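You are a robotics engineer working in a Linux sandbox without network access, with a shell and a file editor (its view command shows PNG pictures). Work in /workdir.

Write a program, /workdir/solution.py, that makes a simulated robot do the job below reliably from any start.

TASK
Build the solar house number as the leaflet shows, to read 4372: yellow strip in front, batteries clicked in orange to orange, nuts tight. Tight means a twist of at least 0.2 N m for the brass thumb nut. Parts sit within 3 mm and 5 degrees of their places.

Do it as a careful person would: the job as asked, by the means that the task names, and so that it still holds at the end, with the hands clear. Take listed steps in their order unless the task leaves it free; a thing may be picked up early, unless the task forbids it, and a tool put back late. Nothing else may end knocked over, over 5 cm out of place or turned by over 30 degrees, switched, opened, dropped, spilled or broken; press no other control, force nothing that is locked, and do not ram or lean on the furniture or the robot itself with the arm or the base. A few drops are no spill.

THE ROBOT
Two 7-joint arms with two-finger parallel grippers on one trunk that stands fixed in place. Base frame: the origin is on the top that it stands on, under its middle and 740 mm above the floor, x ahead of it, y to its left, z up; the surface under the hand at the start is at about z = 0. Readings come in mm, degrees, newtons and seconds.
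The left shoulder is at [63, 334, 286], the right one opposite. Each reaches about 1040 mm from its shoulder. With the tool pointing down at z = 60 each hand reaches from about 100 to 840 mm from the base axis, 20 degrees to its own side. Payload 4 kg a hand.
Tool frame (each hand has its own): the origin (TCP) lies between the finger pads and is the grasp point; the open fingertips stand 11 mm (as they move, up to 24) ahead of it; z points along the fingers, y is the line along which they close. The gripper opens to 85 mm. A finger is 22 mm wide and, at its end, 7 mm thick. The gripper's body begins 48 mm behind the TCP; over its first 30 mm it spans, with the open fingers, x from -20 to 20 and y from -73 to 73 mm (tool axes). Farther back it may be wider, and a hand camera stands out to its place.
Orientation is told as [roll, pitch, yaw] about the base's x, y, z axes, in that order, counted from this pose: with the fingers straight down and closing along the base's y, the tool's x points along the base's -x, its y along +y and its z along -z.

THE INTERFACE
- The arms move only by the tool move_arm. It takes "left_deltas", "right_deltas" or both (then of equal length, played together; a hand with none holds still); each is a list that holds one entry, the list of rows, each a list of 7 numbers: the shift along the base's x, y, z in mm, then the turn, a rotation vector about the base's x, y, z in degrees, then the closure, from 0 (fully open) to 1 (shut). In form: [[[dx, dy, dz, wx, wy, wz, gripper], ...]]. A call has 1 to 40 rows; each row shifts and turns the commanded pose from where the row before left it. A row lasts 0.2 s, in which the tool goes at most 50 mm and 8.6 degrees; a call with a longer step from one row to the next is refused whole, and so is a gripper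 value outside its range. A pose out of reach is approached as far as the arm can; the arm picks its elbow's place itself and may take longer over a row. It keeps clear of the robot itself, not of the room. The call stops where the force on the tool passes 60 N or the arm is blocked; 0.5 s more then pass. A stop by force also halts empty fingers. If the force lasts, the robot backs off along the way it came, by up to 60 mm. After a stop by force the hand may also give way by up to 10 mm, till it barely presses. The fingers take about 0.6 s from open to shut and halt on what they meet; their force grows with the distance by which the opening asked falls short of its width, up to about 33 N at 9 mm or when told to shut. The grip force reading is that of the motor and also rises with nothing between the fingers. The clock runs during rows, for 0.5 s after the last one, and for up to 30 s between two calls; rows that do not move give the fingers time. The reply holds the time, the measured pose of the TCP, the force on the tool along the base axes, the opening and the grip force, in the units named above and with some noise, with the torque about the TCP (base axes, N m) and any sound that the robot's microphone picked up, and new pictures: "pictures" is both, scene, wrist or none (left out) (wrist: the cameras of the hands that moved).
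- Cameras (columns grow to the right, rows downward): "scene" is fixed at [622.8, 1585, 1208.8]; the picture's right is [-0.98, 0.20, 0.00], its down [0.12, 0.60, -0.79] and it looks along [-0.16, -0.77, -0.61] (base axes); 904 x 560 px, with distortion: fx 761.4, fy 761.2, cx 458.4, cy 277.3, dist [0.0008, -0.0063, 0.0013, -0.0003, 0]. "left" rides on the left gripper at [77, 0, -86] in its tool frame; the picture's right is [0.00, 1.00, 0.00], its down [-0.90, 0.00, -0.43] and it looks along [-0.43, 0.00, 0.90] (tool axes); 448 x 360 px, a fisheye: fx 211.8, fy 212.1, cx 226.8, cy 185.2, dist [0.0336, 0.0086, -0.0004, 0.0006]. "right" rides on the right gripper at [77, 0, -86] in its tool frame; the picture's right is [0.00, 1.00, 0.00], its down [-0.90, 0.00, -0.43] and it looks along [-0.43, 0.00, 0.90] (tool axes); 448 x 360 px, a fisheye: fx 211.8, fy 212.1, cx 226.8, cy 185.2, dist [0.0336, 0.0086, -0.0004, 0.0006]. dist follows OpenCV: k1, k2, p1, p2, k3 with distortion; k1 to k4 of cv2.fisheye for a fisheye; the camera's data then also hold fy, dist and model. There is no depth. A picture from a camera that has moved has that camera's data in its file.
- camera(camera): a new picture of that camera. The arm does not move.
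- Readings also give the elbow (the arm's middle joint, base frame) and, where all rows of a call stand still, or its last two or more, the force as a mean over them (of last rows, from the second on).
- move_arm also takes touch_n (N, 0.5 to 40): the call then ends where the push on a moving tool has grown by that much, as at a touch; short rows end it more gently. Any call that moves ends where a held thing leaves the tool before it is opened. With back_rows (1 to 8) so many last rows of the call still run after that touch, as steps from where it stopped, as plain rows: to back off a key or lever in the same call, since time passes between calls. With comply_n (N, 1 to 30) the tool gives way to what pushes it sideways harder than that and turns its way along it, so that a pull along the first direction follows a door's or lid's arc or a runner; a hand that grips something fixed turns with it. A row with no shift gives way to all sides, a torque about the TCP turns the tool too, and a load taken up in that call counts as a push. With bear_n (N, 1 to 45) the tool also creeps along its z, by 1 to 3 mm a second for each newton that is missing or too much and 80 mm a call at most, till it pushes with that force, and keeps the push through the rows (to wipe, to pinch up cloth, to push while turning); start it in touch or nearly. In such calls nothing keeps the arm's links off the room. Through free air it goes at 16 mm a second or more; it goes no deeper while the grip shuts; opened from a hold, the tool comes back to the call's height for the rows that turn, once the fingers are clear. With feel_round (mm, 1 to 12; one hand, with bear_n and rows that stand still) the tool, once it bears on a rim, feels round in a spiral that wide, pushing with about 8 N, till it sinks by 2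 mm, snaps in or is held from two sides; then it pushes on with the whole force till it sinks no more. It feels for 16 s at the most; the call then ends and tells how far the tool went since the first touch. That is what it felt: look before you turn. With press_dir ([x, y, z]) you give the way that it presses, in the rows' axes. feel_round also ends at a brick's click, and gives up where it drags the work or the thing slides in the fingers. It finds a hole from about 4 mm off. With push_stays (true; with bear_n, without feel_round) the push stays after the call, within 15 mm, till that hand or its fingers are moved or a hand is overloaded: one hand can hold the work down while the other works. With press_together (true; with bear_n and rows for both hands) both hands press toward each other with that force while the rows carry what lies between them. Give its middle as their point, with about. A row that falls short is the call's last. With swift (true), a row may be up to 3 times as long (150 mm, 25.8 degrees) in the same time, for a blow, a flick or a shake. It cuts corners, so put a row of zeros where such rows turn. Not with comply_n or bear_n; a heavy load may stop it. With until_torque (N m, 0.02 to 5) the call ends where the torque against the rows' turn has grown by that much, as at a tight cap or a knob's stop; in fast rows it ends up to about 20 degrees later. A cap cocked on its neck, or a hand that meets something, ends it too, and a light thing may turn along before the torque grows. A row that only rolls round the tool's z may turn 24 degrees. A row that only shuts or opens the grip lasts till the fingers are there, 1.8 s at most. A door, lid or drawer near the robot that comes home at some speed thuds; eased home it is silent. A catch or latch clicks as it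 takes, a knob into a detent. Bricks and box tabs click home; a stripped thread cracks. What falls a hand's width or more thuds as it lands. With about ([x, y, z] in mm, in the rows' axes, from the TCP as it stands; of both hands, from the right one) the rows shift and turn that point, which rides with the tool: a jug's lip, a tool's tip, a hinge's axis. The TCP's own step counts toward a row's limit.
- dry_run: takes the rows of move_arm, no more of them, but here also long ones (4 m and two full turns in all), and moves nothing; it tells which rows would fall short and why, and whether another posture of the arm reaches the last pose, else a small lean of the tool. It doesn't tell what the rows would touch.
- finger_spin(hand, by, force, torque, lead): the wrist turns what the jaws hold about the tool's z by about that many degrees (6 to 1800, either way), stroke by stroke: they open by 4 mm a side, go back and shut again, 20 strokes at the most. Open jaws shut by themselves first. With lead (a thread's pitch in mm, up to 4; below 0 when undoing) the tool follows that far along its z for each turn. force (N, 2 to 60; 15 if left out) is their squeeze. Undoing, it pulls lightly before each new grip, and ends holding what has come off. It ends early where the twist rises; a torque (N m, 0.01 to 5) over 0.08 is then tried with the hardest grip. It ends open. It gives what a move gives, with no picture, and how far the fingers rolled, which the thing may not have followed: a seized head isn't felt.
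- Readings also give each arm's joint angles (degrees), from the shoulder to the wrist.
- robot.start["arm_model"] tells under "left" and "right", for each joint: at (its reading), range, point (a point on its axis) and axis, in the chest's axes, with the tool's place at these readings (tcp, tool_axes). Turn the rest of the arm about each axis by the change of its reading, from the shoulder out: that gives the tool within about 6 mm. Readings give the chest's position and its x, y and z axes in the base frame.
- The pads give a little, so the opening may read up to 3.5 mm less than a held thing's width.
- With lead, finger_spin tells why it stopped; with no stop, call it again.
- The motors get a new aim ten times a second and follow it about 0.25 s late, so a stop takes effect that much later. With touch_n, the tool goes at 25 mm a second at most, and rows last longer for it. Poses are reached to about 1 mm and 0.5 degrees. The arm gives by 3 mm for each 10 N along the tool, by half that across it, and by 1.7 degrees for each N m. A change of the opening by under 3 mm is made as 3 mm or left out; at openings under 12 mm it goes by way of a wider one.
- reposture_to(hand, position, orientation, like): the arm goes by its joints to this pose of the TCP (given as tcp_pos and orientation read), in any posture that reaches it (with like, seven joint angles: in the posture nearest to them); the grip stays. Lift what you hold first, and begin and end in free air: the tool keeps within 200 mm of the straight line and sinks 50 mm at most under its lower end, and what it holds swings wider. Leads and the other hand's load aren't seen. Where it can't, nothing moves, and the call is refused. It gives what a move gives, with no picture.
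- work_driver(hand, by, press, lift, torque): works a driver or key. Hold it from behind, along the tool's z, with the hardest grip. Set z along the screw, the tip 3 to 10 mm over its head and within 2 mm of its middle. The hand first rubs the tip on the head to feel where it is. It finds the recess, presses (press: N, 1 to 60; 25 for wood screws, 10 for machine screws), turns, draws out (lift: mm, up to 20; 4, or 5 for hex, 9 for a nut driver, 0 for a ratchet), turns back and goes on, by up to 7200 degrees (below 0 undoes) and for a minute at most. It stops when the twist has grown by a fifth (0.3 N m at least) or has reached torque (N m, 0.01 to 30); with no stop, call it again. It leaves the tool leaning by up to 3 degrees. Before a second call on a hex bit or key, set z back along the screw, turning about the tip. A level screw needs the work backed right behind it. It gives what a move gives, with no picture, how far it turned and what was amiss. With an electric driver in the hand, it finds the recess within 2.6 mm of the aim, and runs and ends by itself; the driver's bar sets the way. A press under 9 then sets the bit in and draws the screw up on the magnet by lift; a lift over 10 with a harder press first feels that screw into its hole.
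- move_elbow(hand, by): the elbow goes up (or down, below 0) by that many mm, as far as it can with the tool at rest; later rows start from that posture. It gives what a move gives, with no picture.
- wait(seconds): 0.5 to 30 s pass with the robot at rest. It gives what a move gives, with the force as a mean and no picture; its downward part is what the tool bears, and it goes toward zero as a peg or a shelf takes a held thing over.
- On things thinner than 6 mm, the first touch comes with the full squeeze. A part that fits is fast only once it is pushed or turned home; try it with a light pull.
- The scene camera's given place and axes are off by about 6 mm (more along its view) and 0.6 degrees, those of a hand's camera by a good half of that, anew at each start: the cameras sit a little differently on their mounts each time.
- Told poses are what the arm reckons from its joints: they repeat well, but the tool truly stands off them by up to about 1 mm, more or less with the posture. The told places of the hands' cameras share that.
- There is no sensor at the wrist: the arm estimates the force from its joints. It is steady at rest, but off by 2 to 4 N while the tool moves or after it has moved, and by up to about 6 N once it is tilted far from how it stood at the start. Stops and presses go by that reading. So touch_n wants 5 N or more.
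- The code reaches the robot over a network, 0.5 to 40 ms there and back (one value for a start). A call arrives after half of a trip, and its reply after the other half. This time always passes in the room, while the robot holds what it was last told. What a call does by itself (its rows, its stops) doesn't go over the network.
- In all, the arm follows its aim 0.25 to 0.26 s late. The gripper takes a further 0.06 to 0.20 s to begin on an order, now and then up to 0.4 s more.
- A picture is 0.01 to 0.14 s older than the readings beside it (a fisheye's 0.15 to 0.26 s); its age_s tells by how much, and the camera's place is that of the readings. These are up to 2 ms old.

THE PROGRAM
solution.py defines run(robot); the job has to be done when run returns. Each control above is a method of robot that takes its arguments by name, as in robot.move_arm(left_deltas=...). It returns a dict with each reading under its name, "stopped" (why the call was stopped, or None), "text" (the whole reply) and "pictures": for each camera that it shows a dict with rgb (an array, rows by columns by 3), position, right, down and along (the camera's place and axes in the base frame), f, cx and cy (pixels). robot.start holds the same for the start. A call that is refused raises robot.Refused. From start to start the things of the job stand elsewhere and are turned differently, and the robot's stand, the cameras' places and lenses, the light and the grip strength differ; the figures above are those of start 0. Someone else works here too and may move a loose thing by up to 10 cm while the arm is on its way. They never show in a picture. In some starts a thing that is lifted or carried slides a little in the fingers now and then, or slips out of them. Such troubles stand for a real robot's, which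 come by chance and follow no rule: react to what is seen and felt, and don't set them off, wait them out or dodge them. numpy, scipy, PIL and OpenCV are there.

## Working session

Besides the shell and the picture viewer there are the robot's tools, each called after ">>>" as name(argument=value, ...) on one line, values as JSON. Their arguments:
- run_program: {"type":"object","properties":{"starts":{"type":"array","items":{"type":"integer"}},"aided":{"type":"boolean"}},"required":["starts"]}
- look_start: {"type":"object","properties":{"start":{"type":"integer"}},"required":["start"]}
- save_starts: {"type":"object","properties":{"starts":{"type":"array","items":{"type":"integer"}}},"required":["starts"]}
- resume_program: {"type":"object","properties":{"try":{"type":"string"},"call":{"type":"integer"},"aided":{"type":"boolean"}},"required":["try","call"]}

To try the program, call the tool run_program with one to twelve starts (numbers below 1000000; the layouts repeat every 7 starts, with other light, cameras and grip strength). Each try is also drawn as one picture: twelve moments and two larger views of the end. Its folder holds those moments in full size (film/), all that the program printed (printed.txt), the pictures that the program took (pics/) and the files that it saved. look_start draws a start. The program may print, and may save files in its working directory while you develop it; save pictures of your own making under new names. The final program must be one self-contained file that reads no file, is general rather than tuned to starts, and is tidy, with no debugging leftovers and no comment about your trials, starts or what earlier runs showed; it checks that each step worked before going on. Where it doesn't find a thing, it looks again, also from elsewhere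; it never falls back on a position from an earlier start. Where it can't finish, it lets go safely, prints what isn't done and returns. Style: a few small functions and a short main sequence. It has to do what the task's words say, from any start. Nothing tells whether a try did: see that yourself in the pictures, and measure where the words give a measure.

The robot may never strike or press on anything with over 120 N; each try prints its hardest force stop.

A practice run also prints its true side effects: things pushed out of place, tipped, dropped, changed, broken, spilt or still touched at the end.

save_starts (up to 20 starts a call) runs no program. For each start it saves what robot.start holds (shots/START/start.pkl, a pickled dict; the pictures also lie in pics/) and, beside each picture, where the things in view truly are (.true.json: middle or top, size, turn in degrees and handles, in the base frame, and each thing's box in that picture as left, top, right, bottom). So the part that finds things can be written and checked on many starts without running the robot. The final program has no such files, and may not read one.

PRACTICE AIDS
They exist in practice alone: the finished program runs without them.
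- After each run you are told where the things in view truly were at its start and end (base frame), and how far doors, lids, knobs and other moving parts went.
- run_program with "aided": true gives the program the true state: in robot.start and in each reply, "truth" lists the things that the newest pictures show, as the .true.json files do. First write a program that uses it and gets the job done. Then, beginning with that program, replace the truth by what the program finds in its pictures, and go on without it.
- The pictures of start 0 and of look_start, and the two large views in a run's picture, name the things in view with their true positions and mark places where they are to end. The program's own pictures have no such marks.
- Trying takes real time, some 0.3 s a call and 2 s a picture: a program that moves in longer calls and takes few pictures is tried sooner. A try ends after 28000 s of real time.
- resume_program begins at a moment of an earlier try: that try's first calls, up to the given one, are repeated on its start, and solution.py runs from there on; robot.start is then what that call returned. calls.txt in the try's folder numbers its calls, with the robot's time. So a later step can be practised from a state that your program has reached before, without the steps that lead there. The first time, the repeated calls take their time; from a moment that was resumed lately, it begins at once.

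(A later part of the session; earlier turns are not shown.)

>>> run_program(starts=[44,45,46,47,48,49,50,51,52,53,54,55])

```text
start 44: the program ran to its end; ended at 1594 s after 556 calls; force stops 0; side effects: none; picture: runs/030_start44/film.png
truly, at the start (base frame, mm): house number frame middle [250.0, 48.0, 65.0], turned -72.0 degrees; number four tile middle [337.0, 372.0, 53.0], turned -91.0 degrees; number three tile middle [226.0, 336.0, 53.0], turned -91.0 degrees; number seven tile middle [338.0, 452.0, 53.0], turned -91.0 degrees; number two tile middle [228.0, 492.0, 53.0], turned -91.0 degrees; lamp rail middle [108.0, 58.0, 11.0], turned -92.0 degrees; solar panel hood middle [278.0, -310.0, 12.0], turned -87.0 degrees; solar light battery middle [0.0, -156.0, 13.0], turned 19.0 degrees; solar light battery middle [14.0, -196.0, 13.0], turned -161.0 degrees; solar light battery middle [28.0, -235.0, 13.0], turned 19.0 degrees; brass thumb nut middle [124.0, -264.0, 8.0], turned -116.0 degrees; brass thumb nut middle [6.0, -393.0, 8.0], turned -109.0 degrees; leaflet middle [531.0, 50.0, 133.0], turned -88.0 degrees; wall plug box middle [560.0, -500.0, 20.0], turned -83.0 degrees; number five tile middle [227.0, 414.0, 53.0], turned -91.0 degrees; grooved tile rack middle [283.0, 413.0, 11.0], turned -91.0 degrees
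truly, at the end (base frame, mm): house number frame middle [250.0, 48.0, 65.0], turned -71.0 degrees; number four tile middle [217.0, 144.0, 59.0], turned -71.0 degrees; number three tile middle [238.0, 80.0, 59.0], turned -71.0 degrees; number seven tile middle [261.0, 15.0, 59.0], turned -71.0 degrees; number two tile middle [283.0, -50.0, 59.0], turned -72.0 degrees; lamp rail middle [250.0, 49.0, 117.0], turned -71.0 degrees; solar panel hood middle [251.0, 47.0, 129.0], turned -72.0 degrees; brass thumb nut middle [202.0, 190.0, 131.0], turned 52.0 degrees; brass thumb nut middle [298.0, -94.0, 131.0], turned 26.0 degrees

start 45: the program ran to its end; ended at 975 s after 368 calls; force stops 0; side effects: none; picture: runs/030_start45/film.png
truly, at the start (base frame, mm): house number frame middle [301.0, 294.0, 65.0], turned -89.0 degrees; number four tile middle [314.0, 611.0, 53.0], turned -105.0 degrees; number three tile middle [198.0, 604.0, 53.0], turned -105.0 degrees; number seven tile middle [335.0, 688.0, 53.0], turned -105.0 degrees; number two tile middle [239.0, 754.0, 53.0], turned -105.0 degrees; lamp rail middle [176.0, 300.0, 11.0], turned -97.0 degrees; solar panel hood middle [349.0, -108.0, 12.0], turned -108.0 degrees; solar light battery middle [112.0, 78.0, 13.0], turned 33.0 degrees; solar light battery middle [135.0, 42.0, 13.0], turned -147.0 degrees; solar light battery middle [158.0, 7.0, 13.0], turned 33.0 degrees; brass thumb nut middle [140.0, -104.0, 8.0], turned -104.0 degrees; brass thumb nut middle [225.0, -186.0, 8.0], turned -69.0 degrees; leaflet middle [545.0, 413.0, 133.0], turned -107.0 degrees; number five tile middle [219.0, 679.0, 53.0], turned -105.0 degrees; grooved tile rack middle [272.0,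 664.0, 11.0], turned -105.0 degrees; cell rest middle [135.0, 42.0, 4.0], turned -57.0 degrees
truly, at the end (base frame, mm): house number frame middle [301.0, 294.0, 65.0], turned -89.0 degrees; number four tile middle [299.0, 396.0, 59.0], turned -88.0 degrees; number three tile middle [300.0, 328.0, 59.0], turned -89.0 degrees; number seven tile middle [301.0, 259.0, 59.0], turned -88.0 degrees; number two tile middle [303.0, 192.0, 59.0], turned -88.0 degrees; lamp rail middle [299.0, 295.0, 117.0], turned -89.0 degrees; solar panel hood middle [300.0, 294.0, 129.0], turned -89.0 degrees; brass thumb nut middle [298.0, 444.0, 131.0], turned -91.0 degrees; brass thumb nut middle [305.0, 144.0, 131.0], turned -100.0 degrees

start 46: the program ran to its end; ended at 1075 s after 476 calls; force stops 0; side effects: sign cell2 on the floor; picture: runs/030_start46/film.png
truly, at the start (base frame, mm): house number frame middle [258.0, -32.0, 65.0], turned -83.0 degrees; number four tile middle [340.0, 306.0, 53.0], turned -64.0 degrees; number three tile middle [258.0, 224.0, 53.0], turned -64.0 degrees; number seven tile middle [304.0, 378.0, 53.0], turned -64.0 degrees; number two tile middle [189.0, 363.0, 53.0], turned -64.0 degrees; lamp rail middle [122.0, -38.0, 11.0], turned -102.0 degrees; solar panel hood middle [363.0, -407.0, 12.0], turned -113.0 degrees; solar light battery middle [185.0, -269.0, 13.0], turned -12.0 degrees; solar light battery middle [176.0, -310.0, 13.0], turned 168.0 degrees; solar light battery middle [168.0, -351.0, 13.0], turned -12.0 degrees; brass thumb nut middle [109.0, -456.0, 8.0], turned -107.0 degrees; brass thumb nut middle [208.0, -479.0, 8.0], turned -67.0 degrees; leaflet middle [526.0, -11.0, 133.0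], turned -95.0 degrees; wall plug box middle [610.0, -600.0, 20.0], turned -83.0 degrees; cell rest middle [176.0, -310.0, 4.0], turned -102.0 degrees
truly, at the end (base frame, mm): house number frame middle [258.0, -32.0, 65.0], turned -83.0 degrees; number four tile middle [245.0, 70.0, 59.0], turned -83.0 degrees; lamp rail middle [258.0, -33.0, 117.0], turned -83.0 degrees; solar panel hood middle [363.0, -407.0, 12.0], turned -113.0 degrees; brass thumb nut middle [208.0, -479.0, 8.0], turned -67.0 degrees
Not done: battery 3, hood, nut 1, nut 2 (no loose battery was found)

start 47: the program ran to its end; ended at 932 s after 342 calls; force stops 0; side effects: none; picture: runs/030_start47/film.png
truly, at the start (base frame, mm): house number frame middle [339.0, 297.0, 65.0], turned -103.0 degrees; number four tile middle [224.0, 618.0, 53.0], turned -61.0 degrees; number three tile middle [147.0, 531.0, 53.0], turned -61.0 degrees; number seven tile middle [185.0, 687.0, 53.0], turned -61.0 degrees; number two tile middle [70.0, 667.0, 53.0], turned -61.0 degrees; lamp rail middle [200.0, 294.0, 11.0], turned -96.0 degrees; solar panel hood middle [314.0, -109.0, 12.0], turned -85.0 degrees; solar light battery middle [143.0, 69.0, 13.0], turned -15.0 degrees; solar light battery middle [132.0, 28.0, 13.0], turned 165.0 degrees; solar light battery middle [121.0, -13.0, 13.0], turned -15.0 degrees; brass thumb nut middle [174.0, -103.0, 8.0], turned -109.0 degrees; brass thumb nut middle [242.0, -108.0, 8.0], turned -98.0 degrees; cell rest middle [132.0, 28.0, 4.0], turned -105.0 degrees; grooved tile rack middle [157.0, 626.0, 11.0], turned -61.0 degrees; number five tile middle [109.0, 599.0, 53.0], turned -61.0 degrees; leaflet middle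 [622.0, 347.0, 133.0], turned -93.0 degrees
truly, at the end (base frame, mm): house number frame middle [339.0, 297.0, 65.0], turned -104.0 degrees; number four tile middle [363.0, 396.0, 59.0], turned -103.0 degrees; number three tile middle [347.0, 330.0, 59.0], turned -104.0 degrees; number seven tile middle [331.0, 264.0, 59.0], turned -104.0 degrees; number two tile middle [315.0, 198.0, 59.0], turned -104.0 degrees; lamp rail middle [338.0, 298.0, 117.0], turned -103.0 degrees; solar panel hood middle [339.0, 297.0, 129.0], turned -104.0 degrees; brass thumb nut middle [304.0, 151.0, 131.0], turned -179.0 degrees; brass thumb nut middle [374.0, 443.0, 131.0], turned -84.0 degrees; number five tile middle [109.0, 599.0, 53.0], turned -61.0 degrees

start 48: the program ran to its end; ended at 1587 s after 687 calls; force stops 0; side effects: none; picture: runs/030_start48/film.png
truly, at the start (base frame, mm): house number frame middle [340.0, 304.0, 65.0], turned -95.0 degrees; number four tile middle [257.0, 584.0, 53.0], turned -89.0 degrees; number three tile middle [148.0, 544.0, 53.0], turned -89.0 degrees; number seven tile middle [255.0, 664.0, 53.0], turned -89.0 degrees; number two tile middle [144.0, 700.0, 53.0], turned -89.0 degrees; lamp rail middle [195.0, 316.0, 11.0], turned -73.0 degrees; solar panel hood middle [379.0, -105.0, 12.0], turned -79.0 degrees; solar light battery middle [113.0, 73.0, 13.0], turned 9.0 degrees; solar light battery middle [120.0, 32.0, 13.0], turned -171.0 degrees; solar light battery middle [126.0, -10.0, 13.0], turned 9.0 degrees; brass thumb nut middle [262.0, -87.0, 8.0], turned -66.0 degrees; brass thumb nut middle [150.0, -129.0, 8.0], turned -104.0 degrees; leaflet middle [619.0, 450.0, 133.0], turned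 -82.0 degrees; cell rest middle [120.0, 32.0, 4.0], turned -81.0 degrees; grooved tile rack middle [202.0, 623.0, 11.0], turned -89.0 degrees; number five tile middle [146.0, 622.0, 53.0], turned -89.0 degrees
truly, at the end (base frame, mm): house number frame middle [340.0, 304.0, 65.0], turned -95.0 degrees; number four tile middle [348.0, 405.0, 59.0], turned -95.0 degrees; number three tile middle [342.0, 338.0, 59.0], turned -95.0 degrees; number seven tile middle [336.0, 270.0, 59.0], turned -95.0 degrees; number two tile middle [332.0, 202.0, 59.0], turned -95.0 degrees; lamp rail middle [340.0, 305.0, 117.0], turned -95.0 degrees; solar panel hood middle [379.0, -105.0, 12.0], turned -79.0 degrees; solar light battery middle [346.0, 371.0, 124.0], turned -95.0 degrees; solar light battery middle [324.0, 363.0, 124.0], turned -94.0 degrees; solar light battery middle [341.0, 305.0, 124.0], turned -95.0 degrees; brass thumb nut middle [262.0, -87.0, 8.0], turned -66.0 degrees; brass thumb nut middle [150.0, -129.0, 8.0], turned -104.0 degrees; number five tile middle [146.0, 622.0, 53.0], turned -89.0 degrees
Not done: battery 3, hood, nut 1, nut 2 (no loose battery was found)

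start 49: the program ran to its end; ended at 1618 s after 559 calls; force stops 0; side effects: none; picture: runs/030_start49/film.png
truly, at the start (base frame, mm): house number frame middle [395.0, 189.0, 65.0], turned -132.0 degrees; number four tile middle [659.0, 382.0, 53.0], turned -119.0 degrees; number three tile middle [545.0, 403.0, 53.0], turned -119.0 degrees; number seven tile middle [699.0, 452.0, 53.0], turned -119.0 degrees; number two tile middle [622.0, 539.0, 53.0], turned -119.0 degrees; lamp rail middle [260.0, 303.0, 11.0], turned -137.0 degrees; solar panel hood middle [186.0, -129.0, 12.0], turned -129.0 degrees; solar light battery middle [166.0, 15.0, 13.0], turned -55.0 degrees; solar light battery middle [132.0, -10.0, 13.0], turned 125.0 degrees; solar light battery middle [97.0, -34.0, 13.0], turned -55.0 degrees; brass thumb nut middle [50.0, 100.0, 8.0], turned -116.0 degrees; brass thumb nut middle [33.0, -153.0, 8.0], turned -134.0 degrees; leaflet middle [581.0, 19.0, 133.0], turned -134.0 degrees; number five tile middle [583.0, 471.0, 53.0], turned -119.0 degrees; cell rest middle [132.0, -10.0, 4.0], turned -145.0 degrees; grooved tile rack middle [632.0, 444.0, 11.0], turned -119.0 degrees
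truly, at the end (base frame, mm): house number frame middle [395.0, 190.0, 65.0], turned -132.0 degrees; number four tile middle [464.0, 266.0, 59.0], turned -133.0 degrees; number three tile middle [418.0, 216.0, 59.0], turned -133.0 degrees; number seven tile middle [372.0, 165.0, 59.0], turned -133.0 degrees; number two tile middle [326.0, 115.0, 59.0], turned -133.0 degrees; lamp rail middle [394.0, 192.0, 117.0], turned -132.0 degrees; solar panel hood middle [395.0, 191.0, 129.0], turned -132.0 degrees; brass thumb nut middle [496.0, 301.0, 131.0], turned 128.0 degrees; brass thumb nut middle [294.0, 79.0, 131.0], turned 128.0 degrees; wall plug box middle [219.0, -431.0, 20.0], turned -128.0 degrees

start 50: the program ran to its end; ended at 1043 s after 391 calls; force stops 0; side effects: none; picture: runs/030_start50/film.png
truly, at the start (base frame, mm): house number frame middle [365.0, 244.0, 65.0], turned -134.0 degrees; number four tile middle [468.0, 540.0, 53.0], turned -150.0 degrees; number three tile middle [381.0, 617.0, 53.0], turned -150.0 degrees; number seven tile middle [538.0, 580.0, 53.0], turned -150.0 degrees; number two tile middle [516.0, 695.0, 53.0], turned -150.0 degrees; lamp rail middle [262.0, 361.0, 11.0], turned -128.0 degrees; solar panel hood middle [126.0, -31.0, 12.0], turned -144.0 degrees; solar light battery middle [135.0, 179.0, 13.0], turned -33.0 degrees; solar light battery middle [113.0, 144.0, 13.0], turned 147.0 degrees; solar light battery middle [90.0, 109.0, 13.0], turned -33.0 degrees; brass thumb nut middle [1.0, 106.0, 8.0], turned -107.0 degrees; brass thumb nut middle [-91.0, 75.0, 8.0], turned -109.0 degrees; number five tile middle [448.0, 656.0, 53.0], turned -150.0 degrees; leaflet middle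 [579.0, 106.0, 133.0], turned -114.0 degrees; grooved tile rack middle [476.0, 608.0, 11.0], turned -150.0 degrees; cell rest middle [113.0, 144.0, 4.0], turned -123.0 degrees
truly, at the end (base frame, mm): house number frame middle [365.0, 245.0, 65.0], turned -134.0 degrees; number four tile middle [436.0, 319.0, 59.0], turned -133.0 degrees; number three tile middle [389.0, 270.0, 59.0], turned -134.0 degrees; number seven tile middle [342.0, 220.0, 59.0], turned -134.0 degrees; number two tile middle [294.0, 171.0, 59.0], turned -133.0 degrees; lamp rail middle [364.0, 247.0, 117.0], turned -134.0 degrees; solar panel hood middle [366.0, 246.0, 129.0], turned -134.0 degrees; brass thumb nut middle [469.0, 353.0, 131.0], turned -97.0 degrees; brass thumb nut middle [262.0, 136.0, 131.0], turned 103.0 degrees; wall plug box middle [219.0, -361.0, 20.0], turned -128.0 degrees

start 51: the program ran to its end; ended at 1541 s after 543 calls; force stops 0; side effects: none; picture: runs/030_start51/film.png
truly, at the start (base frame, mm): house number frame middle [250.0, 48.0, 65.0], turned -72.0 degrees; number four tile middle [337.0, 372.0, 53.0], turned -91.0 degrees; number three tile middle [226.0, 336.0, 53.0], turned -91.0 degrees; number seven tile middle [338.0, 452.0, 53.0], turned -91.0 degrees; number two tile middle [228.0, 492.0, 53.0], turned -91.0 degrees; lamp rail middle [108.0, 58.0, 11.0], turned -92.0 degrees; solar panel hood middle [278.0, -310.0, 12.0], turned -87.0 degrees; solar light battery middle [0.0, -156.0, 13.0], turned 19.0 degrees; solar light battery middle [14.0, -196.0, 13.0], turned -161.0 degrees; solar light battery middle [28.0, -235.0, 13.0], turned 19.0 degrees; brass thumb nut middle [124.0, -264.0, 8.0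], turned -116.0 degrees; brass thumb nut middle [6.0, -393.0, 8.0], turned -109.0 degrees; leaflet middle [531.0, 50.0, 133.0], turned -88.0 degrees; number five tile middle [227.0, 414.0, 53.0], turned -91.0 degrees; grooved tile rack middle [283.0, 413.0, 11.0], turned -91.0 degrees
truly, at the end (base frame, mm): house number frame middle [251.0, 48.0, 65.0], turned -71.0 degrees; number four tile middle [218.0, 145.0, 59.0], turned -71.0 degrees; number three tile middle [240.0, 81.0, 59.0], turned -71.0 degrees; number seven tile middle [262.0, 16.0, 59.0], turned -71.0 degrees; number two tile middle [283.0, -49.0, 59.0], turned -71.0 degrees; lamp rail middle [250.0, 48.0, 117.0], turned -71.0 degrees; solar panel hood middle [251.0, 49.0, 129.0], turned -71.0 degrees; brass thumb nut middle [202.0, 190.0, 131.0], turned 9.0 degrees; brass thumb nut middle [300.0, -94.0, 131.0], turned -11.0 degrees

start 52: the program ran to its end; ended at 1605 s after 565 calls; force stops 0; side effects: none; picture: runs/030_start52/film.png
truly, at the start (base frame, mm): house number frame middle [301.0, 294.0, 65.0], turned -89.0 degrees; number four tile middle [314.0, 611.0, 53.0], turned -105.0 degrees; number three tile middle [198.0, 604.0, 53.0], turned -105.0 degrees; number seven tile middle [335.0, 688.0, 53.0], turned -105.0 degrees; number two tile middle [239.0, 754.0, 53.0], turned -105.0 degrees; lamp rail middle [176.0, 300.0, 11.0], turned -97.0 degrees; solar panel hood middle [349.0, -108.0, 12.0], turned -108.0 degrees; solar light battery middle [112.0, 78.0, 13.0], turned 33.0 degrees; solar light battery middle [135.0, 43.0, 13.0], turned -147.0 degrees; solar light battery middle [158.0, 7.0, 13.0], turned 33.0 degrees; brass thumb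 nut middle [140.0, -104.0, 8.0], turned -104.0 degrees; brass thumb nut middle [225.0, -186.0, 8.0], turned -69.0 degrees; number five tile middle [218.0, 679.0, 53.0], turned -105.0 degrees; grooved tile rack middle [272.0, 664.0, 11.0], turned -105.0 degrees; cell rest middle [135.0, 43.0, 4.0], turned -57.0 degrees; wall plug box middle [660.0, -250.0, 20.0], turned -83.0 degrees
truly, at the end (base frame, mm): house number frame middle [301.0, 294.0, 65.0], turned -89.0 degrees; number four tile middle [298.0, 397.0, 59.0], turned -88.0 degrees; number three tile middle [300.0, 328.0, 59.0], turned -88.0 degrees; number seven tile middle [302.0, 260.0, 59.0], turned -89.0 degrees; number two tile middle [303.0, 192.0, 59.0], turned -88.0 degrees; lamp rail middle [300.0, 295.0, 117.0], turned -89.0 degrees; solar panel hood middle [302.0, 295.0, 129.0], turned -89.0 degrees; brass thumb nut middle [305.0, 144.0, 131.0], turned 28.0 degrees

start 53: the program ran to its end; ended at 1017 s after 373 calls; force stops 0; side effects: none; picture: runs/030_start53/film.png
truly, at the start (base frame, mm): house number frame middle [258.0, -32.0, 65.0], turned -83.0 degrees; number four tile middle [340.0, 306.0, 53.0], turned -64.0 degrees; number three tile middle [258.0, 224.0, 53.0], turned -64.0 degrees; number seven tile middle [304.0, 378.0, 53.0], turned -64.0 degrees; number two tile middle [189.0, 363.0, 53.0], turned -64.0 degrees; lamp rail middle [122.0, -38.0, 11.0], turned -102.0 degrees; solar panel hood middle [363.0, -407.0, 12.0], turned -113.0 degrees; solar light battery middle [185.0, -269.0, 13.0], turned -12.0 degrees; solar light battery middle [176.0, -310.0, 13.0], turned 168.0 degrees; solar light battery middle [168.0, -351.0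, 13.0], turned -12.0 degrees; brass thumb nut middle [109.0, -456.0, 8.0], turned -107.0 degrees; brass thumb nut middle [208.0, -479.0, 8.0], turned -67.0 degrees; wall plug box middle [610.0, -600.0, 20.0], turned -83.0 degrees; leaflet middle [526.0, -11.0, 133.0], turned -95.0 degrees; number five tile middle [224.0, 293.0, 53.0], turned -64.0 degrees; cell rest middle [176.0, -310.0, 4.0], turned -102.0 degrees
truly, at the end (base frame, mm): house number frame middle [257.0, -32.0, 65.0], turned -83.0 degrees; number four tile middle [244.0, 69.0, 59.0], turned -83.0 degrees; number two tile middle [270.0, -134.0, 59.0], turned -83.0 degrees; lamp rail middle [257.0, -33.0, 117.0], turned -83.0 degrees; solar panel hood middle [257.0, -32.0, 129.0], turned -83.0 degrees; solar light battery middle [250.0, 33.0, 124.0], turned -83.0 degrees; solar light battery middle [258.0, -33.0, 124.0], turned -83.0 degrees; solar light battery middle [267.0, -98.0, 124.0], turned -82.0 degrees; brass thumb nut middle [239.0, 117.0, 131.0], turned -90.0 degrees; brass thumb nut middle [276.0, -181.0, 131.0], turned -38.0 degrees

start 54: the program ran to its end; ended at 899 s after 344 calls; force stops 0; side effects: none; picture: runs/030_start54/film.png
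truly, at the start (base frame, mm): house number frame middle [340.0, 297.0, 65.0], turned -103.0 degrees; number four tile middle [224.0, 618.0, 53.0], turned -61.0 degrees; number three tile middle [147.0, 531.0, 53.0], turned -61.0 degrees; number seven tile middle [185.0, 687.0, 53.0], turned -61.0 degrees; number two tile middle [71.0, 667.0, 53.0], turned -61.0 degrees; lamp rail middle [200.0, 294.0, 11.0], turned -96.0 degrees; solar panel hood middle [314.0, -109.0, 12.0], turned -85.0 degrees; solar light battery middle [143.0, 68.0, 13.0], turned -15.0 degrees; solar light battery middle [132.0, 28.0, 13.0], turned 165.0 degrees; solar light battery middle [121.0, -13.0, 13.0], turned -15.0 degrees; brass thumb nut middle [174.0, -103.0, 8.0], turned -109.0 degrees; brass thumb nut middle [242.0, -108.0, 8.0], turned -98.0 degrees; number five tile middle [109.0, 599.0, 53.0], turned -61.0 degrees; grooved tile rack middle [157.0, 626.0, 11.0], turned -61.0 degrees; cell rest middle [132.0, 28.0, 4.0], turned -105.0 degrees; leaflet middle [622.0, 347.0, 133.0], turned -93.0 degrees
truly, at the end (base frame, mm): house number frame middle [339.0, 297.0, 65.0], turned -104.0 degrees; number four tile middle [362.0, 396.0, 59.0], turned -103.0 degrees; number three tile middle [347.0, 331.0, 59.0], turned -104.0 degrees; number seven tile middle [331.0, 264.0, 59.0], turned -104.0 degrees; number two tile middle [315.0, 198.0, 59.0], turned -104.0 degrees; lamp rail middle [339.0, 298.0, 117.0], turned -103.0 degrees; solar panel hood middle [339.0, 297.0, 129.0], turned -104.0 degrees; brass thumb nut middle [304.0, 151.0, 131.0], turned -173.0 degrees; brass thumb nut middle [374.0, 443.0, 131.0], turned -78.0 degrees; number five tile middle [109.0, 599.0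, 53.0], turned -61.0 degrees

start 55: the program ran to its end; ended at 1752 s after 751 calls; force stops 0; side effects: none; picture: runs/030_start55/film.png
truly, at the start (base frame, mm): house number frame middle [340.0, 304.0, 65.0], turned -95.0 degrees; number four tile middle [257.0, 584.0, 53.0], turned -89.0 degrees; number three tile middle [148.0, 544.0, 53.0], turned -89.0 degrees; number seven tile middle [255.0, 664.0, 53.0], turned -89.0 degrees; number two tile middle [144.0, 700.0, 53.0], turned -89.0 degrees; lamp rail middle [195.0, 316.0, 11.0], turned -73.0 degrees; solar panel hood middle [379.0, -105.0, 12.0], turned -79.0 degrees; solar light battery middle [113.0, 73.0, 13.0], turned 9.0 degrees; solar light battery middle [120.0, 32.0, 13.0], turned -171.0 degrees; solar light battery middle [126.0, -10.0, 13.0], turned 9.0 degrees; brass thumb nut middle [262.0, -87.0, 8.0], turned -66.0 degrees; brass thumb nut middle [150.0, -129.0, 8.0], turned -104.0 degrees; number five tile middle [146.0, 622.0, 53.0], turned -89.0 degrees; grooved tile rack middle [202.0, 623.0, 11.0], turned -89.0 degrees; cell rest middle [120.0, 32.0, 4.0], turned -81.0 degrees
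truly, at the end (base frame, mm): 
Not done: battery 2, battery 3, hood, nut 1, nut 2 (the battery is out of reach)
```

```bash
cd /workdir; cat dev/lg.sh dev/lg2.sh; for s in 44 45 46 47 48 49 50 51 52 53 54 55; do echo "--- $s"; grep -E "SETBACK|REFUSED|SLID" runs/030_start$s/log.txt | cut -c1-170; done
```

```text
#!/bin/bash
# lg.sh run_start [grep pattern]: compact log
sed -e 's/  */ /g; s/\[ /[/g; s/ \]/]/g; s/stopped in row \([0-9]*\) ([a-z]* hand): the force on the tool changed by as much as was asked[^|]*/touch@\1 /; s/-0\. /0 /g; s/\([0-9]\)\. /\1 /g; s/\.\]/]/g; s/ tq \[[^]]*\]//' /workdir/runs/$1/log.txt | grep -E "${2:-.}" | cut -c1-${3:-200}
#!/bin/bash
/workdir/dev/lg.sh $1 "X3|SETBACK|=====|pick|spot [a-z]* \[[0-9]|SLID|touch [0-9]|$4" 400 | sed -E "s/\(\[([-0-9]+)\.0, ([-0-9]+)\.0, ([-0-9]+)\.0\], (-?[0-9]+), ([0-9]+), '?([0-9]|None)'?, ''\),? ?//g; s/ aside before.*//; s/\.0([],) ])/\1/g; s/, None, 'new'//g; s/ cpu [0-9.]*//; s/spot ([a-z]*) \[([0-9]*)[^]]*\]/spot \1 v\2/" | awk "/===== $2/{p=1} p" | head -${3:-40} | cut -c1-200
--- 44
[193 t380] SETBACK the battery is no longer where it was
--- 45
[140 t289] SETBACK the rail is no longer where it was
--- 46
[51 t134] SLID [ 2.6 -1.   4.6  0.3  1.9 -0.6] 
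[117 t243] SLID [ 0.7 -1.1  5.2  0.3 -1.9 -0.5] 
[217 t426] SETBACK the battery slipped out of the fingers
[310 t650] SETBACK no free way for the arm
--- 47
[104 t236] SLID [ 0.3 -0.6  4.1  0.2  0.  -0.3] 
[178 t366] SLID [-0.2  0.   0.6 -0.  -3.9 -0. ] 
[204 t406] SLID [ 2.  -0.3  0.  -0.   0.   0. ] 
--- 48
[88 t183] SLID [ 0.1  0.3 11.2 -0.3 -0.2  0. ] 
[180 t355] SETBACK the battery fell out of its bay
[244 t500] SLID [ 1.   0.  -0.5 -0.   2.6  0. ] 
[437 t955] REFUSED left [ 93. -30. -79.  53.  70.  77. -29.] it found no way there; nothing moved
[441 t959] SETBACK the arm was held up
--- 49
[225 t397] SETBACK the hood is no longer where it was
[503 t1333] SETBACK no free way for the arm
--- 50
[185 t353] SETBACK the battery did not click in
[186 t354] SLID [-1.5  0.   0.  -0.   0.  -0. ] 
--- 51
[132 t288] SLID [-0.  -0.5  4.8  0.  -0.2 -0.3] 
--- 52
[35 t89] SLID [ 4.4 -0.8  4.3  0.2  3.2 -0.5] 
[53 t116] SETBACK the tile slipped out of the fingers
[74 t164] SLID [ 0.1  0.5  6.5 -0.1 -0.4  0.3] 
[276 t492] SETBACK the nut slipped out of the fingers
[319 t613] SETBACK the nut slipped out of the fingers
[465 t1188] SETBACK the nut slipped out of the fingers
--- 53
--- 54
[85 t202] SLID [ 1.2 -0.5  4.7  0.2  0.8 -0.3] 
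[127 t265] SLID [ 0.5 -0.3  2.6 -0.1 -0.4 -0.4] 
[257 t469] SLID [-0.   0.1  4.5 -0.3 -0.1  0.1] 
--- 55
[173 t317] SETBACK the battery fell out of its bay
[209 t399] SLID [ 0.5 -0.1 -2.5 -0.  -1.5  0. ] 
[235 t464] SLID [ 0.3  0.  -0.6 -0.  -3.1  0. ] 
[255 t510] SLID [-0.1 -0.  -0.4 -0.  -4.9  0. ] 
[262 t533] SETBACK the battery does not go in
[324 t686] SLID [-0.3  0.1  0.  -0.  -4.6  0. ] 
[332 t711] SETBACK the battery does not go in
[426 t948] SETBACK the battery does not go in
[489 t1105] SLID [ 0.5 -0.  -1.7 -0.  -1.3  0. ] 
[496 t1130] SETBACK the battery does not go in
[567 t1315] SETBACK the battery does not go in
[596 t1372] SETBACK the battery slipped out of the fingers
[703 t1625] SETBACK the battery does not go in
```

```bash
cd /workdir; dev/lg.sh 030_start48 . 220 | awk '/===== battery 1/{p=1} p' | grep -v route | head -90
```

```text
[150 t295] ===== battery 1
[150 t295] pick battery right lean 20 [69 26 0 97 -19 68 129]
[154 t305] fit v37 battery 0.96 d[-0.7 -0.1 0 0 0 0.5] 
[156 t307] fit v38 battery 0.90 d[0.4 0.6 0 0 0 0.6] 
[163 t320] fit v39 battery 0.89 d[-0.1 0 0 0 0 -0] 
[163 t320] fit v39 frame 0.88 d[0.4 0.7 0 0 0 0.2] ; rail 0.95 d[1 -0.3 -0.1 0 0 0.1] 
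[166 t323] fit v40 battery 0.83 d[0 0.1 0 0 0 -0] 
[166 t323] fit v40 frame 0.85 d[-0.4 0.4 0 0 0 -0.2] ; rail 0.97 d[0.2 0 -0.1 0 0 -0] 
[170 t328] reply right [344.9 364.8 152.1] f [-1.3, -0.9, 1.7] w 13.6 | touch@10 | 
[171 t330] reply right [344.6 365 151] f [-1.8, -1.4, 1.0] w 13.6 | touch@6 | 
[171 t330] touch 9 height 4.38 aside before [0 0.15] after [0 -0.05] f [-1.8 -1.4 1]
[172 t346] reply right [343.2 362.3 146.6] f [0.7, 0.1, 1.8] w 13.6 | stopped in row 3 (right hand): it sank and bears again, or is held from two sides; the commanded pose is now t | the right tool went since the first t
[177 t353] reply right [345.2 371 156.8] f [-0.4, -0.8, 2.5] w 0.0 | touch@18 | 
[177 t353] touch 38 height -0.28 aside before [-0.26 -0.86] after [0.44 0.84] f [-0.4 -0.8 2.5]
[180 t355] SETBACK the battery fell out of its bay
[194 t387] spot battery [42, 43, 44, 45] [([119.0, 32.0, 13.0], -171, 0, None, ''), ([127.0, -10.0, 13.0], 9, 0, None, '')] cpu 5
[194 t387] truth []
[194 t387] pick battery left lean 10 [68 9 0 120 -12 54 -70]
[198 t401] fit v46 battery 0.91 d[0.1 0.5 0 0 0 0.1] 
[200 t403] fit v47 battery 0.59 d[-0.4 -0.2 0 0 0 -0.9] 
[206 t414] fit v48 battery 0.60 d[-0.3 0 0 0 -0.1 -0] 
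[206 t414] fit v48 frame 0.75 d[-0.9 -1.3 0 0 0 -0.3] ; rail 0.94 d[0 -0.5 0 0 0 0.1] 
[209 t417] fit v49 battery 0.55 d[0 0 0 0 0 -0] 
[209 t417] fit v49 frame 0.83 d[0 0.2 0 0 0 -0] ; rail 0.92 d[0.3 0 -0.3 0 0 0] 
[213 t421] reply left [344.7 371.4 160.8] f [0.1, 1.9, 0.5] w 13.6 | touch@3 | 
[213 t421] touch 9 height 15.15 aside before [-0.21 0.75] after [0.69 0.65] f [0.1 1.9 0.5]
[214 t437] reply left [346.4 379.3 160] f [1.2, 2.5, 5.4] w 13.9 | None | the left tool went since the first touch: [1.9, 8.0, -0.8]
[218 t440] fit v50 battery 0.57 d[0.4 0.1 0 0 0 -0] 
[218 t440] fit v50 frame 0.00 d[2.6 1.2 0 0 0 -0] ; rail 0.87 d[-0.2 0.2 0.1 0 0 -0] 
[222 t444] reply left [346.6 370.6 160.2] f [-0.2, 0.6, 0.0] w 13.9 | touch@4 | 
[222 t444] touch 9 height 14.41 aside before [-0.5 -0.39] after [0 0.21] f [-0.2 0.6 0]
[223 t453] reply left [338.2 370.8 158.4] f [-3.2, -0.1, 9.8] w 13.9 | None | the left tool went since the first touch: [-8.4, 0.2, -1.9]
[227 t456] fit v51 battery 0.53 d[-0.1 -0.1 0 0 0 -0] 
[227 t456] fit v51 frame nan d[-1.8 -1 0 0 0 -0] ; rail 0.85 d[-0.3 0.1 0 0 0 -0.1] 
[231 t461] reply left [345.6 372.2 160.2] f [-0.1, 3.1, 0.9] w 13.9 | touch@4 | 
[232 t462] reply left [345.9 372.3 160.2] f [-0.2, 2.6, 1.1] w 13.9 | touch@3 | 
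[232 t462] touch 9 height 14.42 aside before [-0.33 -0.25] after [0.47 -0.05] f [-0.2 2.6 1.1]
[233 t479] reply left [345.8 378.1 159.3] f [1.4, 2.9, 4.1] w 13.9 | None | the left tool went since the first touch: [0.1, 5.6, -0.4]
[237 t482] fit v52 battery 0.60 d[-0.5 0 0 0 0 -0] 
[237 t482] fit v52 frame nan d[0.9 0.5 0 0 0 0.2] ; rail 0.87 d[-0.3 0.5 -0.1 0 0 -0.2] 
[239 t484] reply left [349.7 372.4 159.6] f [0.5, 1.1, 0.7] w 13.6 | touch@5 | 
[240 t485] reply left [349.3 372.1 159.6] f [0.5, 1.2, 1.2] w 13.6 | touch@3 | 
[240 t485] touch 9 height 14.02 aside before [-0.12 -0.11] after [0.98 -0.11] f [0.5 1.2 1.2]
[241 t498] reply left [362.4 371.6 155.1] f [2.6, 1.7, 5.3] w 13.6 | None | the left tool went since the first touch: [12.6, -0.8, -4.3]
[244 t500] fit v53 battery 0.47 d[0.7 0 0 0 0.1 0] 
[244 t500] SLID [1 0 -0.5 0 2.6 0] 
[244 t500] fit v53 frame 0.61 d[-1.2 0 0 0 0 -0] ; rail 0.82 d[-0.7 0.3 -0.1 0 0 -0.2] 
[248 t505] reply left [344.9 373.4 160] f [-0.3, 1.5, -1.6] w 13.6 | touch@5 | 
[248 t505] touch 9 height 14.92 aside before [0.27 0.39] after [0.37 0.39] f [-0.3 1.5 -1.6]
[249 t522] reply left [330.5 375.5 155.4] f [-1.5, -0.5, 6.6] w 13.6 | None | the left tool went since the first touch: [-14.5, 2.0, -4.5]
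[252 t524] fit v54 battery 0.63 d[-0.1 0 0 0 0.1 0] 
[252 t524] fit v54 frame 0.85 d[-0.3 -0.9 0 0 0 0.1] ; rail 0.92 d[0.8 -0.3 0.1 0 0 0.1] 
[256 t528] reply left [345.8 369.1 159.8] f [0.3, 2.8, -0.2] w 13.6 | touch@4 | 
[256 t528] touch 9 height 14.68 aside before [0.25 -0.14] after [0.75 0.36] f [0.3 2.8 -0.2]
[257 t546] reply left [326.3 365.4 149.4] f [-0.5, 1.5, 0.0] w 13.9 | stopped in row 3 (left hand): it sank and bears again, or is held from two sides; the commanded pose is now th | the left tool went since the first to
[262 t552] reply left [345.9 364.1 156] f [-1.2, 1.8, 4.6] w 0.0 | touch@11 | 
[262 t552] touch 38 height -0.26 aside before [0.14 -0.66] after [1.54 -0.16] f [-1.2 1.8 4.6]
[265 t554] ===== battery 2
[265 t554] pick battery left lean 0 [79 13 0 114 0 53 -88]
[269 t562] fit v56 battery 0.91 d[0 0.8 0 0 0 -0.3] 
[271 t564] fit v57 battery 0.72 d[-0.4 -0.2 0 0 0 -0.6] 
[278 t581] fit v58 battery 0.77 d[0.2 0.1 0 0 0 -0] 
[278 t581] fit v58 frame 0.72 d[1.4 1.5 0 0 0 -0.1] ; rail 0.98 d[0 0 0.2 0 0 0] 
[281 t584] fit v59 battery 0.94 d[0.1 0 0 0 0 0] 
[281 t584] fit v59 frame nan d[-0.1 -0.2 0 0 0 -0] ; rail 0.94 d[0 0 0.2 0 0 -0] 
[285 t588] reply left [340.5 304 149.3] f [-0.1, 2.2, -2.3] w 13.6 | touch@8 | 
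[286 t590] reply left [340.7 304 148.8] f [0.5, 2.1, -1.2] w 13.6 | touch@3 | 
[286 t590] touch 9 height 4.52 aside before [-0.62 -0.31] after [-0.32 -0.81] f [0.5 2.1 -1.2]
[287 t592] reply left [340.7 304.3 145.4] f [0.6, 1.2, -0.2] w 13.6 | stopped in row 3 (left hand): it sank and bears again, or is held from two sides; the commanded pose is now th | the left tool went since the first to
[292 t599] reply left [341.5 304 154.6] f [1.1, 1.6, 3.1] w 0.0 | touch@12 | 
[292 t599] touch 38 height -0.52 aside before [0.23 -0.09] after [0.63 -0.19] f [1.1 1.6 3.1]
[295 t601] ===== battery 3
[304 t617] spot battery [61, 62, 63, 64] [([363.0, 161.0, 10.0], -99, 0, None, 'new')] cpu 4
[304 t617] truth []
[316 t644] spot battery [65, 66, 67, 68] [] cpu 4
[316 t644] truth []
[330 t677] spot battery [69, 70, 71, 72] [] cpu 5
[330 t677] truth []
[349 t726] spot battery [73, 74, 75, 76] [] cpu 3
[349 t726] truth []
[361 t754] spot battery [77, 78, 79, 80] [] cpu 3
[361 t754] truth []
[373 t781] spot battery [81, 82, 83, 84] [] cpu 4
[373 t781] truth []
[385 t809] spot battery [85, 86, 87, 88] [([359.0, -12.0, 12.0], 28, 0, None, 'new')] cpu 3
[385 t809] truth []
[397 t836] spot battery [89, 90, 91, 92] [] cpu 3
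[397 t836] truth []
[409 t865] spot battery [93, 94, 95, 96] [] cpu 5
[409 t865] truth []
```

View /workdir/runs/030_start48/film.png

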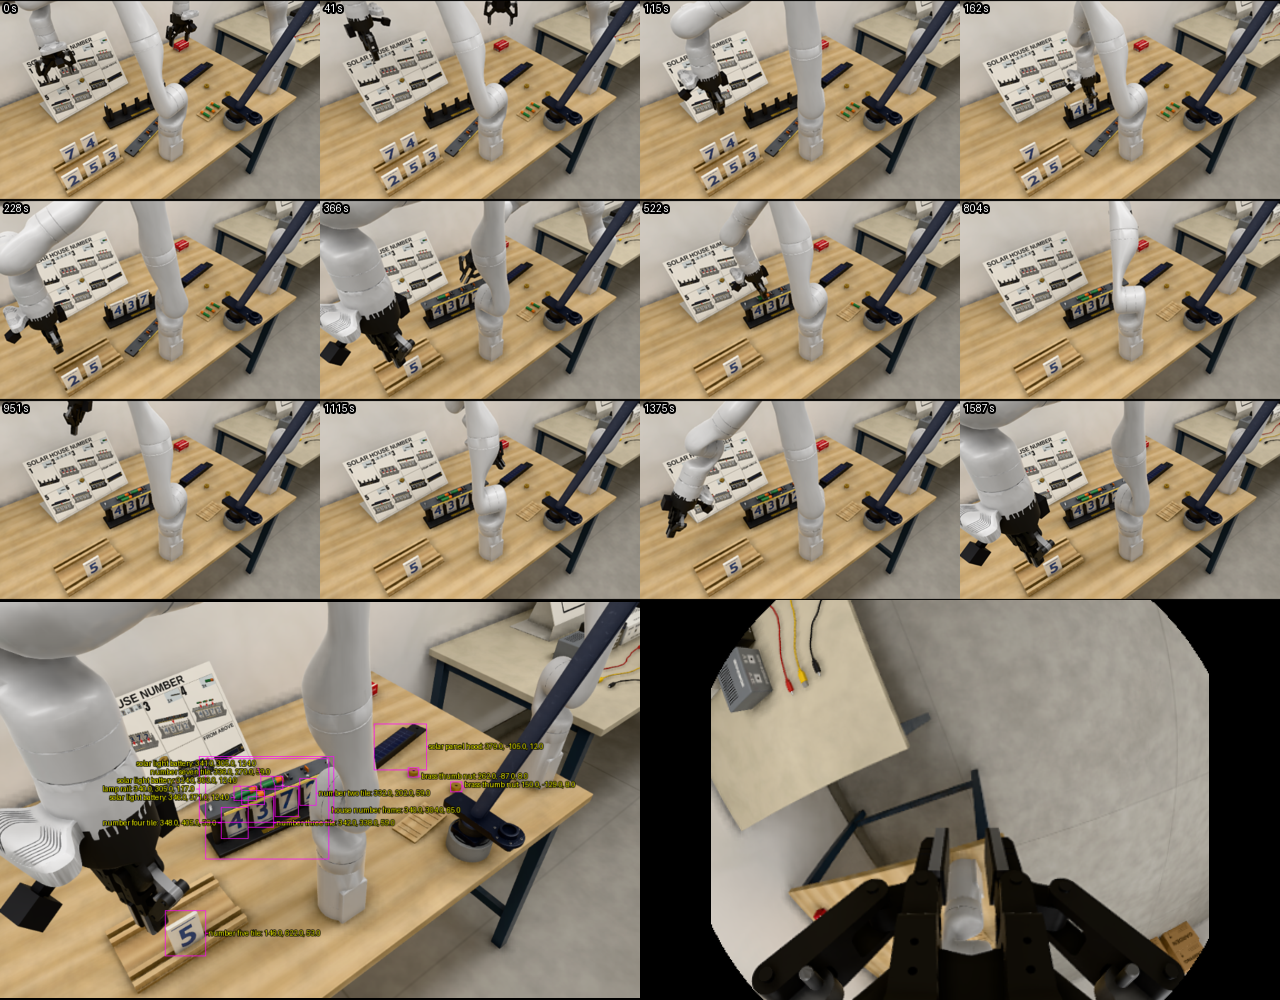

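```bash
cd /workdir; cat dev/refit.py; dev/lg.sh 030_start55 . 220 | awk '/===== battery 1/{p=1} p' | grep -v route | head -24; dev/lg.sh 030_start46 . 220 | awk '/===== battery 3/{p=1} p' | head -60
```

```text
"""Offline re-run of the tracking fits on saved views."""
import sys; sys.path.insert(0,'/workdir/dev'); from off import *
KINDS={k.name:k for k in (FRAME,RAIL,HOOD,TILE,BATTERY,NUT,LEAFLET,STAND,WALL)}
def scene(run,n):
    d=pickle.load(open(f'/workdir/runs/{run}/v{n:03d}.pkl','rb')); a=OffArm(d['hand'],d['mount']); a.pose,a.width=d['tool'],d['w']
    P=[Part(KINDS[k],l) for k,l,c,_ in d['state']]
    for p,(k,l,c,W) in zip(P,d['state']):
        if isinstance(c,str): p.carrier=a; a.load=p
        elif c is not None: p.carrier=P[c]
    v=View(d['pic'],a); v.d=d; v.n=n
    return v,P
def err(v,p):
    T=[t for t in v.d['truth'] or [] if p.kind.name in t['name'] and 'rack' not in t['name']]
    if not T: return np.full(4,np.nan)
    c=place(p.pose,[0,0,{'frame':64.5,'rail':11,'hood':12,'tile':45,'battery':0,'nut':8}.get(p.kind.name,0)])
    t=min(T,key=lambda t:np.linalg.norm(c-t['centre'])); return np.r_[(c-t['centre'])@turn(z=t['yaw'])[:3,:3],(heading(p.pose)-t['yaw']+90)%180-90]
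def picture(v,p,P,S=2,reach=2):
    im=draw(v,[],S); m=match_edges(v,p,P,reach); px=v.pixels(place(v.body(p)[1],m[0])); e=((px-m[1])*m[2]).sum(1)
    for u,w,ee in zip(px,m[3],e): cv2.circle(im,tuple(np.int32(((u+.5)*S-.5)*16)),24,(0,255,0) if w>0 and abs(ee)<1.3 else (0,0,255) if w>0 else (255,0,0),-1,cv2.LINE_AA,4)
    return im
[143 t265] ===== battery 1
[143 t265] pick battery right lean 20 [69 26 0 97 -19 68 129]
[147 t275] fit v33 battery 0.96 d[-0.3 0.3 0 0 0 0.4] 
[149 t277] fit v34 battery 0.66 d[0.1 -0.7 0 0 0 -0.2] 
[156 t291] fit v35 battery 0.90 d[-0.5 0 0 0 0 0] 
[156 t291] fit v35 frame 0.56 d[0 -0.3 0 0 0 -0.3] ; rail 0.94 d[-0.4 0 0 0 0 0] 
[159 t294] fit v36 battery 0.56 d[0 0 0 0 0 -0] 
[159 t294] fit v36 frame 0.87 d[-0.5 1.7 0 0 0 0.1] ; rail 0.96 d[1.2 0.4 0 0 0 -0.2] 
[163 t299] reply right [346.4 365.6 151.6] f [1.0, -0.5, -1.1] w 13.5 | touch@11 | 
[164 t301] reply right [346.7 365.6 151.2] f [1.2, -0.5, -0.5] w 13.5 | touch@6 | 
[164 t301] touch 9 height 4.34 aside before [0.54 0.23] after [0.34 0.03] f [1.2 -0.5 -0.5]
[165 t306] reply right [346.4 362.7 150.7] f [1.1, 0.7, -0.2] w 13.5 | stopped in row 3 (right hand): it sank and bears again, or is held from two sides; the commanded pose is now t | the right tool went since the first 
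[170 t314] reply right [347 372.8 157.4] f [1.8, -0.7, -0.8] w 0.0 | touch@18 | heard: snap
[170 t314] touch 38 height 0.20 aside before [0.24 -0.14] after [0.44 2.66] f [1.8 -0.7 -0.8]
[173 t317] SETBACK the battery fell out of its bay
[187 t348] spot battery [38, 39, 40, 41] [([120.0, 31.0, 13.0], -171, 0, None, ''), ([127.0, -10.0, 13.0], 9, 0, None, '')] cpu 6
[187 t348] truth []
[187 t348] pick battery left lean 10 [68 9 0 120 -12 54 -70]
[191 t363] fit v42 battery 0.91 d[-0.9 -0.4 0 0 0 -0.3] 
[193 t365] fit v43 battery 0.65 d[-0.4 -0.1 0 0 0 0.6] 
[199 t376] fit v44 battery 0.73 d[-0.5 0 0 0 -0.1 0] 
[199 t376] fit v44 frame 0.90 d[-0.6 -1.1 0 0 0 -0.1] ; rail 0.98 d[-0.2 0.1 0.1 0 0 -0] 
[202 t380] fit v45 battery 0.67 d[0 0.1 0 0 0 0] 
[202 t380] fit v45 frame 0.81 d[0 0.2 0 0 0 -0.1] ; rail 0.94 d[-0.1 0 -0.2 0 0 0] 
[205 t401] ===== battery 3
[205 t401] pick battery right lean 32 [-12 11 0 128 0 73 0]
[206 t403] route left [61 16 3 111 -7 44 -149] -> [-110 9 0 74 0 97 0] c 30 vias 0 cpu 0.1
[209 t413] route right [-107 9 4 74 0 97 1] -> [-12 11 0 128 0 73 0] c 30 vias 0 cpu 0.1
[212 t419] fit v43 battery 0.93 d[-0.3 2.3 0 0 0 -0.6] 
[214 t421] fit v44 battery 0.74 d[-0.3 -0.6 0 0 0 -0] 
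[217 t426] reply right [177.1 -352.5 158.9] f [-0.4, 0.4, 1.6] w 0.0 | stopped in row 4 (right hand): the held thing left the tool; the commanded pose is now the measured one | 
[217 t426] SETBACK the battery slipped out of the fingers
[219 t428] reply right [177.5 -352.4 195.6] f [1.3, -0.4, 1.0] w 10.1 | None | heard: thud
[219 t428] route right [-11 11 1 129 0 72 0] -> [-115 20 0 128 -21 71 -93] c 30 vias 1 cpu 0.1
[223 t436] route right [-112 20 4 128 -21 72 -92] -> [-59 11 0 122 -14 80 -33] c 30 vias 0 cpu 0.1
[225 t440] route right [-60 11 -1 122 -14 80 -34] -> [4 16 0 115 2 85 -8] c 30 vias 0 cpu 0.1
[228 t446] route right [4 16 0 115 2 85 -8] -> [64 5 0 129 19 76 53] c 30 vias 0 cpu 0.1
[231 t451] spot battery [45, 46, 47, 48] [] cpu 6
[231 t451] truth []
[231 t451] route right [59 6 -5 129 19 76 53] -> [-119 15 0 138 -19 68 -90] c 30 vias 1 cpu 0.3
[236 t469] route right [-115 15 4 138 -19 68 -89] -> [-50 23 0 117 -19 71 -127] c 30 vias 1 cpu 0.1
[239 t474] route right [-51 23 -1 118 -19 70 -128] -> [20 24 0 107 -7 84 -65] c 30 vias 1 cpu 0.1
[242 t480] route right [20 23 0 107 -7 84 -65] -> [87 13 0 125 6 77 -53] c 30 vias 0 cpu 0.1
[245 t485] spot battery [49, 50, 51, 52] [] cpu 5
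[245 t485] truth []
[245 t485] route right [85 13 -2 124 6 77 -54] -> [-110 15 0 121 -34 66 -98] c 30 vias 0 cpu 0.1
[250 t503] route right [-108 15 3 121 -34 67 -98] -> [-62 39 0 79 -12 95 -79] c 30 vias 0 cpu 0.1
[252 t506] route right [-61 39 2 79 -13 95 -78] -> [-11 33 0 97 11 83 -86] c 30 vias 1 cpu 0.1
[255 t511] route right [-12 33 -1 97 11 84 -87] -> [16 -8 0 142 41 59 85] c 30 vias 1 cpu 0.2
[260 t523] spot battery [53, 54, 55, 56] [] cpu 5
[260 t523] truth []
[260 t523] route right [14 -8 -2 143 41 59 84] -> [-134 23 43 114 -12 84 -44] c 30 vias 0 cpu 0.1
[264 t538] route right [-133 23 45 114 -12 84 -43] -> [-87 17 0 128 2 70 -103] c 30 vias 1 cpu 0.1
[267 t544] route right [-83 17 5 128 1 70 -102] -> [31 11 0 137 -15 66 -114] c 30 vias 1 cpu 0.2
[271 t552] route right [30 11 -1 137 -14 66 -115] -> [80 17 -26 123 2 76 64] c 30 vias 2 cpu 0.4
[277 t566] spot battery [57, 58, 59, 60] [] cpu 2
[277 t566] truth []
[277 t566] route right [78 18 -28 123 2 76 63] -> [-110 9 0 74 0 97 0] c 30 vias 0 cpu 0.0
[281 t579] route left [-106 9 5 74 -1 97 1] -> [83 44 0 66 37 74 44] c 30 vias 1 cpu 0.1
[286 t592] route left [83 44 1 66 36 74 44] -> [-110 9 0 74 0 97 0] c 30 vias 1 cpu 0.2
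[290 t603] route right [-107 9 4 74 -1 97 1] -> [-38 22 0 113 -25 73 43] c 30 vias 0 cpu 0.1
[293 t609] route right [-38 22 0 113 -25 74 43] -> [4 29 0 85 4 83 82] c 30 vias 0 cpu 0.1
[295 t612] route right [4 30 -1 85 5 83 81] -> [44 38 0 84 28 82 118] c 30 vias 1 cpu 0.1
[298 t617] spot battery [61, 62, 63, 64] [] cpu 4
[298 t617] truth []
[298 t617] route right [45 38 2 84 27 82 119] -> [-135 30 0 94 -21 84 -86] c 30 vias 1 cpu 0.2
[303 t635] route right [-132 30 4 95 -22 85 -85] -> [-86 35 0 87 2 93 -58] c 30 vias 0 cpu 0.0
[305 t639] route right [-87 35 -2 87 2 93 -58] -> [-26 13 0 133 20 66 -81] c 30 vias 1 cpu 0.1
[308 t644] route right [-27 13 -1 133 21 65 -81] -> [-110 9 0 74 0 97 0] c 30 vias 0 cpu 0.0
[310 t650] route left [-105 9 6 74 -1 97 2] -> [97 52 -23 63 48 43 -127] c 30 vias -1 cpu 1.3
[310 t650] route left [-105 9 6 74 -1 97 2] -> [97 52 -23 63 48 43 -127] c 20 vias -1 cpu 1.3
[310 t650] route left [-105 9 6 74 -1 97 2] -> [97 52 -23 63 48 43 -127] c 12 vias -1 cpu 3.1
[310 t650] route left [-105 9 6 74 -1 97 2] -> [97 52 -23 63 48 43 -127] c 6 vias -1 cpu 3.0
[310 t650] SETBACK no free way for the arm
[310 t650] route right [-105 9 7 74 -1 97 2] -> [-121 -25 0 142 -18 54 -56] c 30 vias 0 cpu 0.0
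[313 t664] spot battery [65, 66, 67, 68] [] cpu 1
[313 t664] truth []
[313 t664] route right [-123 -24 -1 142 -18 54 -55] -> [-69 12 0 125 -50 46 -122] c 30 vias 0 cpu 0.0
[316 t671] route right [-69 12 0 125 -50 46 -123] -> [-45 45 0 62 -21 101 -52] c 30 vias 0 cpu 0.0
[319 t676] route right [-45 46 0 62 -21 101 -52] -> [-9 28 0 88 8 81 -41] c 30 vias 0 cpu 0.0
[321 t680] route right [-9 28 0 87 8 81 -41] -> [18 10 0 129 42 57 -10] c 30 vias 0 cpu 0.0
[323 t683] spot battery [69, 70, 71, 72] [] cpu 3
[323 t683] truth []
[323 t683] route right [17 10 -1 128 42 57 -10] -> [92 11 -46 131 35 72 -28] c 30 vias 1 cpu 0.1
```

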